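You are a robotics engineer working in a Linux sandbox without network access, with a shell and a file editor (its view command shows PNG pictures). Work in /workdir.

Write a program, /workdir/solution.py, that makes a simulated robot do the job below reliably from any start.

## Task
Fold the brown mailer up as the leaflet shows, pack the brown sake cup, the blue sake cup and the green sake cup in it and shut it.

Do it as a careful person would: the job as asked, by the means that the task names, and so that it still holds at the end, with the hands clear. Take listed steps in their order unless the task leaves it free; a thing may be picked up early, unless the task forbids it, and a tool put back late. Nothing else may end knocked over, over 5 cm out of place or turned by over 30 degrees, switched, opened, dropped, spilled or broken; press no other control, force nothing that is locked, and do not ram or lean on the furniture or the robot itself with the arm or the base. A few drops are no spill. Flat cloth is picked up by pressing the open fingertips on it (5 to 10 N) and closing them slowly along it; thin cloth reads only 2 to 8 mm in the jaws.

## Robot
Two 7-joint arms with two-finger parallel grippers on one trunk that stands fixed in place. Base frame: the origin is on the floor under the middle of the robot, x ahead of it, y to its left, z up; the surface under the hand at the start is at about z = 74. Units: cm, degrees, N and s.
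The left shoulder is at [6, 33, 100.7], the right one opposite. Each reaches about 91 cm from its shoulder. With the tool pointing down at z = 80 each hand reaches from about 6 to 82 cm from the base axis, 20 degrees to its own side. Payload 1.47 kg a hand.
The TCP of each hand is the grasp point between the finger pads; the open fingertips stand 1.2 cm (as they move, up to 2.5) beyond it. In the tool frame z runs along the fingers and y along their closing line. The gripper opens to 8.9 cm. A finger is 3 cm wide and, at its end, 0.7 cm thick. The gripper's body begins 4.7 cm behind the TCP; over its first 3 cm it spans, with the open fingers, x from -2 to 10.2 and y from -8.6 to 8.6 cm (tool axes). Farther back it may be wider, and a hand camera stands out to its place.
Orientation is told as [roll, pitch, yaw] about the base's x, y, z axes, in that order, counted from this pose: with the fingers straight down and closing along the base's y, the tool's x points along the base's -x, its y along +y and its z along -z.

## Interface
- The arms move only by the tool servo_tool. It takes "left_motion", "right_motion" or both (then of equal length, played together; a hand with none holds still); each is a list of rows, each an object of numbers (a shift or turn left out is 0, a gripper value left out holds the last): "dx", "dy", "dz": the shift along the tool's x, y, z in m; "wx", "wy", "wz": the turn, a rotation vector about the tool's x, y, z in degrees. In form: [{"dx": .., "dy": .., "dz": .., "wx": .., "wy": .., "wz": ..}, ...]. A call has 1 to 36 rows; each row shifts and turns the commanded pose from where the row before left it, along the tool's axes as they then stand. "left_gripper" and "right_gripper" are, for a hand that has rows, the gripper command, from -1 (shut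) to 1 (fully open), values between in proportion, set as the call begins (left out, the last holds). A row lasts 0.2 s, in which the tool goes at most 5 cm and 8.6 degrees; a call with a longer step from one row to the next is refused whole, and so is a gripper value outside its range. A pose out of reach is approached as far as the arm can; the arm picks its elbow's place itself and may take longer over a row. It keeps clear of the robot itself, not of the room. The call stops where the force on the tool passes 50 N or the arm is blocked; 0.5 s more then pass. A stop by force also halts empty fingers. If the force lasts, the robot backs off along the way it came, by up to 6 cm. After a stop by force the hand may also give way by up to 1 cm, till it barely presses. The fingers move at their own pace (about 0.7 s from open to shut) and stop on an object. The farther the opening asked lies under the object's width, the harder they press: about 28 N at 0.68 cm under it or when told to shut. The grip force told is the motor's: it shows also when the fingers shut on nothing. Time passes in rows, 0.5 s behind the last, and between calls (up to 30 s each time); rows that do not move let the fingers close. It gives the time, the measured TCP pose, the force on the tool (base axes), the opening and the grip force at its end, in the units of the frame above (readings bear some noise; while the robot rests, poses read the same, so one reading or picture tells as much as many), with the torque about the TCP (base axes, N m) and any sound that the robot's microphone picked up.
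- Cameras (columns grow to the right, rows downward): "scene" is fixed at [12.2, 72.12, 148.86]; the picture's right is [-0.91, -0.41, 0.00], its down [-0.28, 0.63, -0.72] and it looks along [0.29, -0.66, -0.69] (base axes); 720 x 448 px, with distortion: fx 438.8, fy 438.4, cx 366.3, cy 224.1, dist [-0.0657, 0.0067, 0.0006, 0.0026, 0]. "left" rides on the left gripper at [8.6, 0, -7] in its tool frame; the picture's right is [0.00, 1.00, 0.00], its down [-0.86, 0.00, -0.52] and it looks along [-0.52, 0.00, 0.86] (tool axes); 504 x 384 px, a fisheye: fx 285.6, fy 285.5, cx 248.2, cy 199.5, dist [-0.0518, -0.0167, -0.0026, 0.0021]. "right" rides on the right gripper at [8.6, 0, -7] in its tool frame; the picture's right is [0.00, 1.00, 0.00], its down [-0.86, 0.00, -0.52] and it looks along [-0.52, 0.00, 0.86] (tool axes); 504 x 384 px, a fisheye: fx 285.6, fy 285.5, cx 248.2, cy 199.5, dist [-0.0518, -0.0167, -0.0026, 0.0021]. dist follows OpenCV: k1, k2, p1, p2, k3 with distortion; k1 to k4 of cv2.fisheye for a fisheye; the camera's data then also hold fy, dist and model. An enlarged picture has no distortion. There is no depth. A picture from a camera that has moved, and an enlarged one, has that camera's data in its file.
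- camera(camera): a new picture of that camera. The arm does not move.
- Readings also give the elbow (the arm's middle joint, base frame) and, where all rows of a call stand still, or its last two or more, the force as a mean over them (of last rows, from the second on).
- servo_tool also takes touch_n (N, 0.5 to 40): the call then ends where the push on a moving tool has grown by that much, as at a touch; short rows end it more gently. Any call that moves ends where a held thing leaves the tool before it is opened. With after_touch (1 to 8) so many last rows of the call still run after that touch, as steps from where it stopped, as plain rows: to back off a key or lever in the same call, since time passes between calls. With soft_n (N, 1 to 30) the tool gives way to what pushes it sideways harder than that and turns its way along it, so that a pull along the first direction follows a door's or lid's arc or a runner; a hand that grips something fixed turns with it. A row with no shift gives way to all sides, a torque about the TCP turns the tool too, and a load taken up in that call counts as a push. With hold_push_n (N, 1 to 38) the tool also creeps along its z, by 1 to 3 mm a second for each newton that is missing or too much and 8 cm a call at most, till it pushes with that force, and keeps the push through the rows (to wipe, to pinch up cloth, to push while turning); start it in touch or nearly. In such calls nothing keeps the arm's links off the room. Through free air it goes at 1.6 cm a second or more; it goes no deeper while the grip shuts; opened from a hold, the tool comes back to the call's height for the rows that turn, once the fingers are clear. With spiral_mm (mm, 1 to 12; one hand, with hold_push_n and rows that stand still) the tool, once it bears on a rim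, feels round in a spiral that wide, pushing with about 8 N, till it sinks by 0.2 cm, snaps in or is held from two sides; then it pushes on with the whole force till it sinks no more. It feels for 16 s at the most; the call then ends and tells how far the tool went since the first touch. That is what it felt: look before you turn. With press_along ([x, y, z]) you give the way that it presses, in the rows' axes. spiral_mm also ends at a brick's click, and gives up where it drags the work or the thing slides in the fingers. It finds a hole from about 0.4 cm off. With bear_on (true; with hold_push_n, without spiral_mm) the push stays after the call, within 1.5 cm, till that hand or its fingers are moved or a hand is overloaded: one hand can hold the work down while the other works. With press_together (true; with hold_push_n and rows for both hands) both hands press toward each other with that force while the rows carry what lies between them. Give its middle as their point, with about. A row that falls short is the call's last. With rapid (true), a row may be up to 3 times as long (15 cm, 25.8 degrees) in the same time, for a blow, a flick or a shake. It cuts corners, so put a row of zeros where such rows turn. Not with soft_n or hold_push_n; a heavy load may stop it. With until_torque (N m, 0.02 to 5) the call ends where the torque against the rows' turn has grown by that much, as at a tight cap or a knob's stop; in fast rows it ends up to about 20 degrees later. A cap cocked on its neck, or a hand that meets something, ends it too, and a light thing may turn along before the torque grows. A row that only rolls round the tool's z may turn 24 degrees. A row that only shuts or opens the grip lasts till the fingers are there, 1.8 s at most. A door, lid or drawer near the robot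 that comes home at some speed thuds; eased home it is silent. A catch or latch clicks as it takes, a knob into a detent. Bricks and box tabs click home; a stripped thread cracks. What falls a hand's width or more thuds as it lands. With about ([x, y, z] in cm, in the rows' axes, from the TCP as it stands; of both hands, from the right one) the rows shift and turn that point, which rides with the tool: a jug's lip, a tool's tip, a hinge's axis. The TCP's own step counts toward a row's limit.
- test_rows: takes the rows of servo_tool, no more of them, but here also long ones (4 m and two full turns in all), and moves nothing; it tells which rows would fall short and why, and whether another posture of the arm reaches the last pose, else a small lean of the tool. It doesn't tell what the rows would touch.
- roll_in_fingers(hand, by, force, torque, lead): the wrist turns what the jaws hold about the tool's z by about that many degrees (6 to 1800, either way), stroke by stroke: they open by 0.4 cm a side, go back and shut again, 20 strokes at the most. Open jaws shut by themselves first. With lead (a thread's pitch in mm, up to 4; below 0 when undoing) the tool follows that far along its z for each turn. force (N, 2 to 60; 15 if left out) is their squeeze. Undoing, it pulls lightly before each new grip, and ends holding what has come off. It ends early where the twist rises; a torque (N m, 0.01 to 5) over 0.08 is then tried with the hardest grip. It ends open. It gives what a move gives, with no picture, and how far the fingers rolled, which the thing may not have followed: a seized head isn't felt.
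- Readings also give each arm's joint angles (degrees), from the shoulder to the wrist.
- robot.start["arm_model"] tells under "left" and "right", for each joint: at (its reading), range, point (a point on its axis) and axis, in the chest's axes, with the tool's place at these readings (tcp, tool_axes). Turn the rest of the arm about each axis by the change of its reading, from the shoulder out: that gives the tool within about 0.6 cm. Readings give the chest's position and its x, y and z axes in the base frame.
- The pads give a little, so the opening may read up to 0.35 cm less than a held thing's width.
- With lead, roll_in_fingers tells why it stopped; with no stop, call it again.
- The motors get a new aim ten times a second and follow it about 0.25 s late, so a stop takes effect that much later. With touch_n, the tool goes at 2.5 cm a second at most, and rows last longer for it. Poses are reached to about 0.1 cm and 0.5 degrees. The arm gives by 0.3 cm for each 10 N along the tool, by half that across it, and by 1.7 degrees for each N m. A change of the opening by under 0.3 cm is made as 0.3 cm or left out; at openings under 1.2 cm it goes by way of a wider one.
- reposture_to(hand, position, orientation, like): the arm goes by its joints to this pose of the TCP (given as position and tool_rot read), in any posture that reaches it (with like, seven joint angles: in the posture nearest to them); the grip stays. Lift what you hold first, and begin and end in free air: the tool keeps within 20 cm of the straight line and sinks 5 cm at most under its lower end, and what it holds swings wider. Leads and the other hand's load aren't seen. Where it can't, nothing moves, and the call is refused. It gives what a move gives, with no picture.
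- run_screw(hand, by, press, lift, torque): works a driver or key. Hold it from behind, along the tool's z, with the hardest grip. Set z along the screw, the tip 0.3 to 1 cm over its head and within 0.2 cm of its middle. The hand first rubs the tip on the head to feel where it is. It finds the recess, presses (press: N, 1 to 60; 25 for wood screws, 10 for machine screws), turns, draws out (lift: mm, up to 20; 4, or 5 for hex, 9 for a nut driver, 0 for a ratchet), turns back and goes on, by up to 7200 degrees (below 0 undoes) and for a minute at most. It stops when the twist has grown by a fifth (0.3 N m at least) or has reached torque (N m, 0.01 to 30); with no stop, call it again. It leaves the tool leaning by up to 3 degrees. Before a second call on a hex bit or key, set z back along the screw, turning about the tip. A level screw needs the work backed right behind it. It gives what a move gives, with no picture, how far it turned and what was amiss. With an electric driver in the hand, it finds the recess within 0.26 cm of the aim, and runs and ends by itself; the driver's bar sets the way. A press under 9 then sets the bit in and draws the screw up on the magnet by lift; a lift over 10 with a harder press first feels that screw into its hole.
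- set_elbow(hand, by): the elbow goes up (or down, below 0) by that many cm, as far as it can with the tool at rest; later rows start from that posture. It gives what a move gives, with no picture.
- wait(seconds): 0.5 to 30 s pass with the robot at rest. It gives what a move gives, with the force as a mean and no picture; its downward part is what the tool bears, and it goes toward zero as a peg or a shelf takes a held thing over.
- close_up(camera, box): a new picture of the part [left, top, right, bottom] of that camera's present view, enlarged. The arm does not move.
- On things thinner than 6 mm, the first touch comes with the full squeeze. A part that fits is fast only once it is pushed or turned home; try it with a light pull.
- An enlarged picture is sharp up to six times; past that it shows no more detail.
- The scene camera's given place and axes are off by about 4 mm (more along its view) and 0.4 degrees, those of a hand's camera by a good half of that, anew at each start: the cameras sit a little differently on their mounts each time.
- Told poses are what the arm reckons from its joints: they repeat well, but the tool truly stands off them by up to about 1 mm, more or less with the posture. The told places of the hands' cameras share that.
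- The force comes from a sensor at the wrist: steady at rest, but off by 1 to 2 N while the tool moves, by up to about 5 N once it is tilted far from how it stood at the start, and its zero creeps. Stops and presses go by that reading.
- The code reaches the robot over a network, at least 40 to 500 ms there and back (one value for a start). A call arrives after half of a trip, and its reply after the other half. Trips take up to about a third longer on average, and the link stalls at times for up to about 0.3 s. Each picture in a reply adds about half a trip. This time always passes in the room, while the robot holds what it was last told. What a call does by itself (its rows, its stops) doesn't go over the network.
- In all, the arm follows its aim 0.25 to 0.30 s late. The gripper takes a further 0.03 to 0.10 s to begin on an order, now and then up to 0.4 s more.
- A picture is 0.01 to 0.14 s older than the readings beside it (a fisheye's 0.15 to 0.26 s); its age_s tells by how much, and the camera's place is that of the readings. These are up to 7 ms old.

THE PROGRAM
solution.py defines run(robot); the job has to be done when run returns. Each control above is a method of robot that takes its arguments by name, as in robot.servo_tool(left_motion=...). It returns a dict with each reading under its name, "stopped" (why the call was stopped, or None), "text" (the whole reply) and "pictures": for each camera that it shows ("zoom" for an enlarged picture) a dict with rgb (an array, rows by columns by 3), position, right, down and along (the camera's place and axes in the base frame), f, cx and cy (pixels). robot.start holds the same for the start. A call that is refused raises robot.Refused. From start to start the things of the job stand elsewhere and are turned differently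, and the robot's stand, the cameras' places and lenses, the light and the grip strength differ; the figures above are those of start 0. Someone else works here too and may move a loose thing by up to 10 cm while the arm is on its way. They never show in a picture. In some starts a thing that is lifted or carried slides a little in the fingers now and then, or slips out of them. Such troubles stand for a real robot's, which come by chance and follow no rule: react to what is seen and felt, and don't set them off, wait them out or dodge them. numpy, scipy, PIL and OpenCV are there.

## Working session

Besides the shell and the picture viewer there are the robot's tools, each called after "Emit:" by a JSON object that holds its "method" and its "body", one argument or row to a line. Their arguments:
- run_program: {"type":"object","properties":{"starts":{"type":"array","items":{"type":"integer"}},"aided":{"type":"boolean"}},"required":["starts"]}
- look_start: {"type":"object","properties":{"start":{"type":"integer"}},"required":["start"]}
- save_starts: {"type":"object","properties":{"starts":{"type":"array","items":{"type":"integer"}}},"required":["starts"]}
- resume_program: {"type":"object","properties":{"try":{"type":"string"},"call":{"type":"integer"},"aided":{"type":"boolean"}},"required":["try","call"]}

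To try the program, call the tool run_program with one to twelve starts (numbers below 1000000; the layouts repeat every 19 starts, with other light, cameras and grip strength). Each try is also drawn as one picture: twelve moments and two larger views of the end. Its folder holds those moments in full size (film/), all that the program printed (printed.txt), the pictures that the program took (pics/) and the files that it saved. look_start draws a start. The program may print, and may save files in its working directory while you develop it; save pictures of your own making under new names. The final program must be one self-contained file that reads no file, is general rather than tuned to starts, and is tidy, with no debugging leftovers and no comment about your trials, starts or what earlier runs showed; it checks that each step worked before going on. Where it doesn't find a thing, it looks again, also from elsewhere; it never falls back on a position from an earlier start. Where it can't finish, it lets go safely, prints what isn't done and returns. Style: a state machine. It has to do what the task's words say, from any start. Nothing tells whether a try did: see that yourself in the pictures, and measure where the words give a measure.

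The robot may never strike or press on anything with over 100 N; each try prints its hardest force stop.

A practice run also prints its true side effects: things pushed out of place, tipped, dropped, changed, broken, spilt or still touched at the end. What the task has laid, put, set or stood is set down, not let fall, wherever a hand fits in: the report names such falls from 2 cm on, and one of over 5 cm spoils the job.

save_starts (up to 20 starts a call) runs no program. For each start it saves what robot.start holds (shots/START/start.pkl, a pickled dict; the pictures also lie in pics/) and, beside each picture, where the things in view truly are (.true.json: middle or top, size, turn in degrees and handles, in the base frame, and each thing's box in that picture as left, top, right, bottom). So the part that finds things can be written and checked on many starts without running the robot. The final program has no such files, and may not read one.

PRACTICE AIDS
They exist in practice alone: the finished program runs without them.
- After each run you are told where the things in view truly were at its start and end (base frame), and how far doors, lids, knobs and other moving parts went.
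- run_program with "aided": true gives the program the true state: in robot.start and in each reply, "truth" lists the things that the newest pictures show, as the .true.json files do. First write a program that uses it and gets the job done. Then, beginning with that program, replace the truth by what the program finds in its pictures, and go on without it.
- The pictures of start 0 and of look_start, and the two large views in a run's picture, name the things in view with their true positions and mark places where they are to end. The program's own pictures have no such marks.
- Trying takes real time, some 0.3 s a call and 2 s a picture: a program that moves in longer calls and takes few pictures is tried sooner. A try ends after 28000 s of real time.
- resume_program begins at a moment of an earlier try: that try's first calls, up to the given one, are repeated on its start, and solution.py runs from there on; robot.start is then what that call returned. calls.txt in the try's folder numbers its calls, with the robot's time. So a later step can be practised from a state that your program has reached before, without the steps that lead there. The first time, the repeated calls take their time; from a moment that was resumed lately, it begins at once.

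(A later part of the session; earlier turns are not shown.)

View /workdir/tmp/ends_066.png

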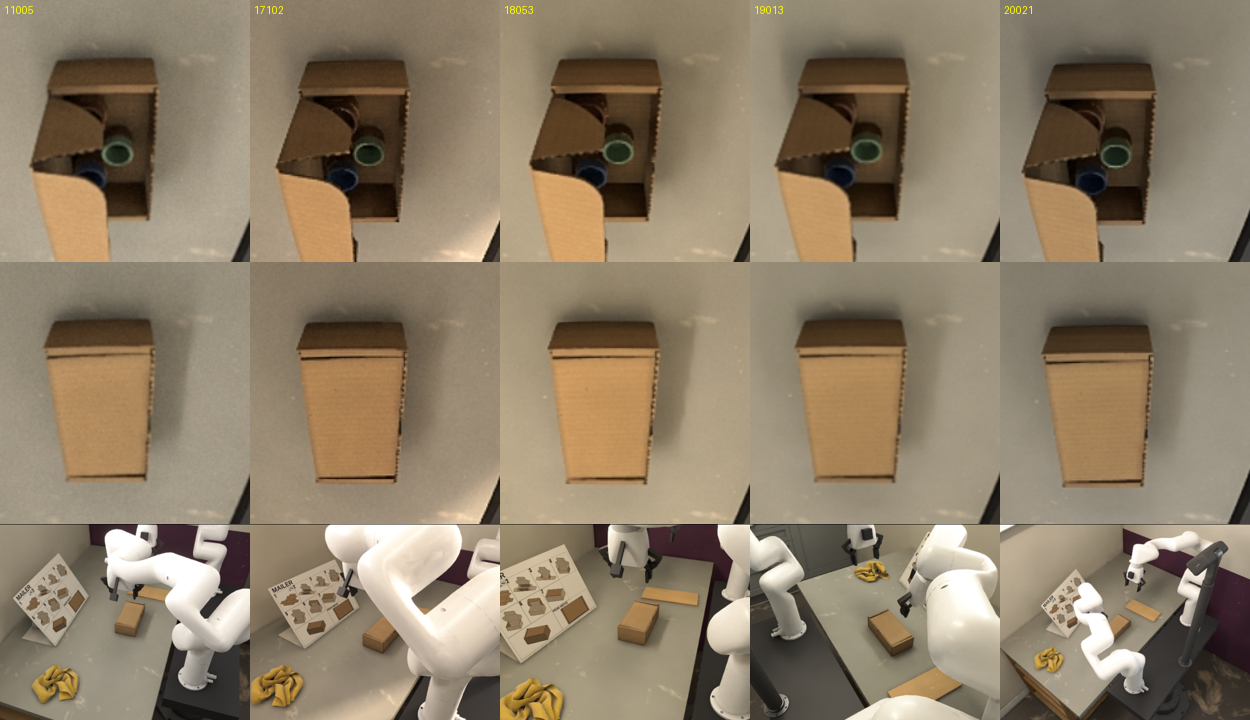

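View /workdir/tmp/cups_final.png

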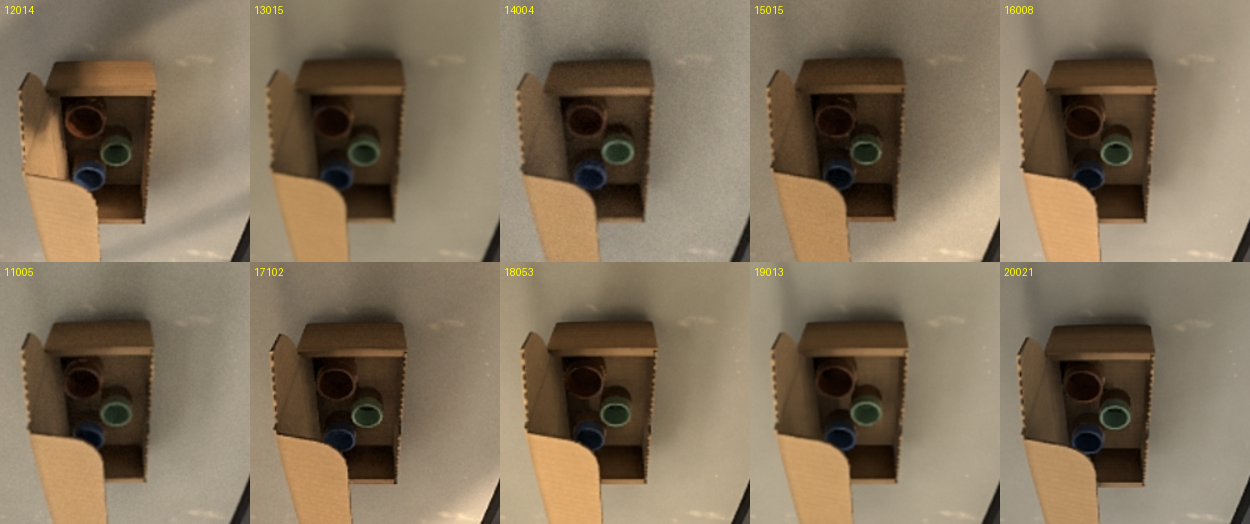

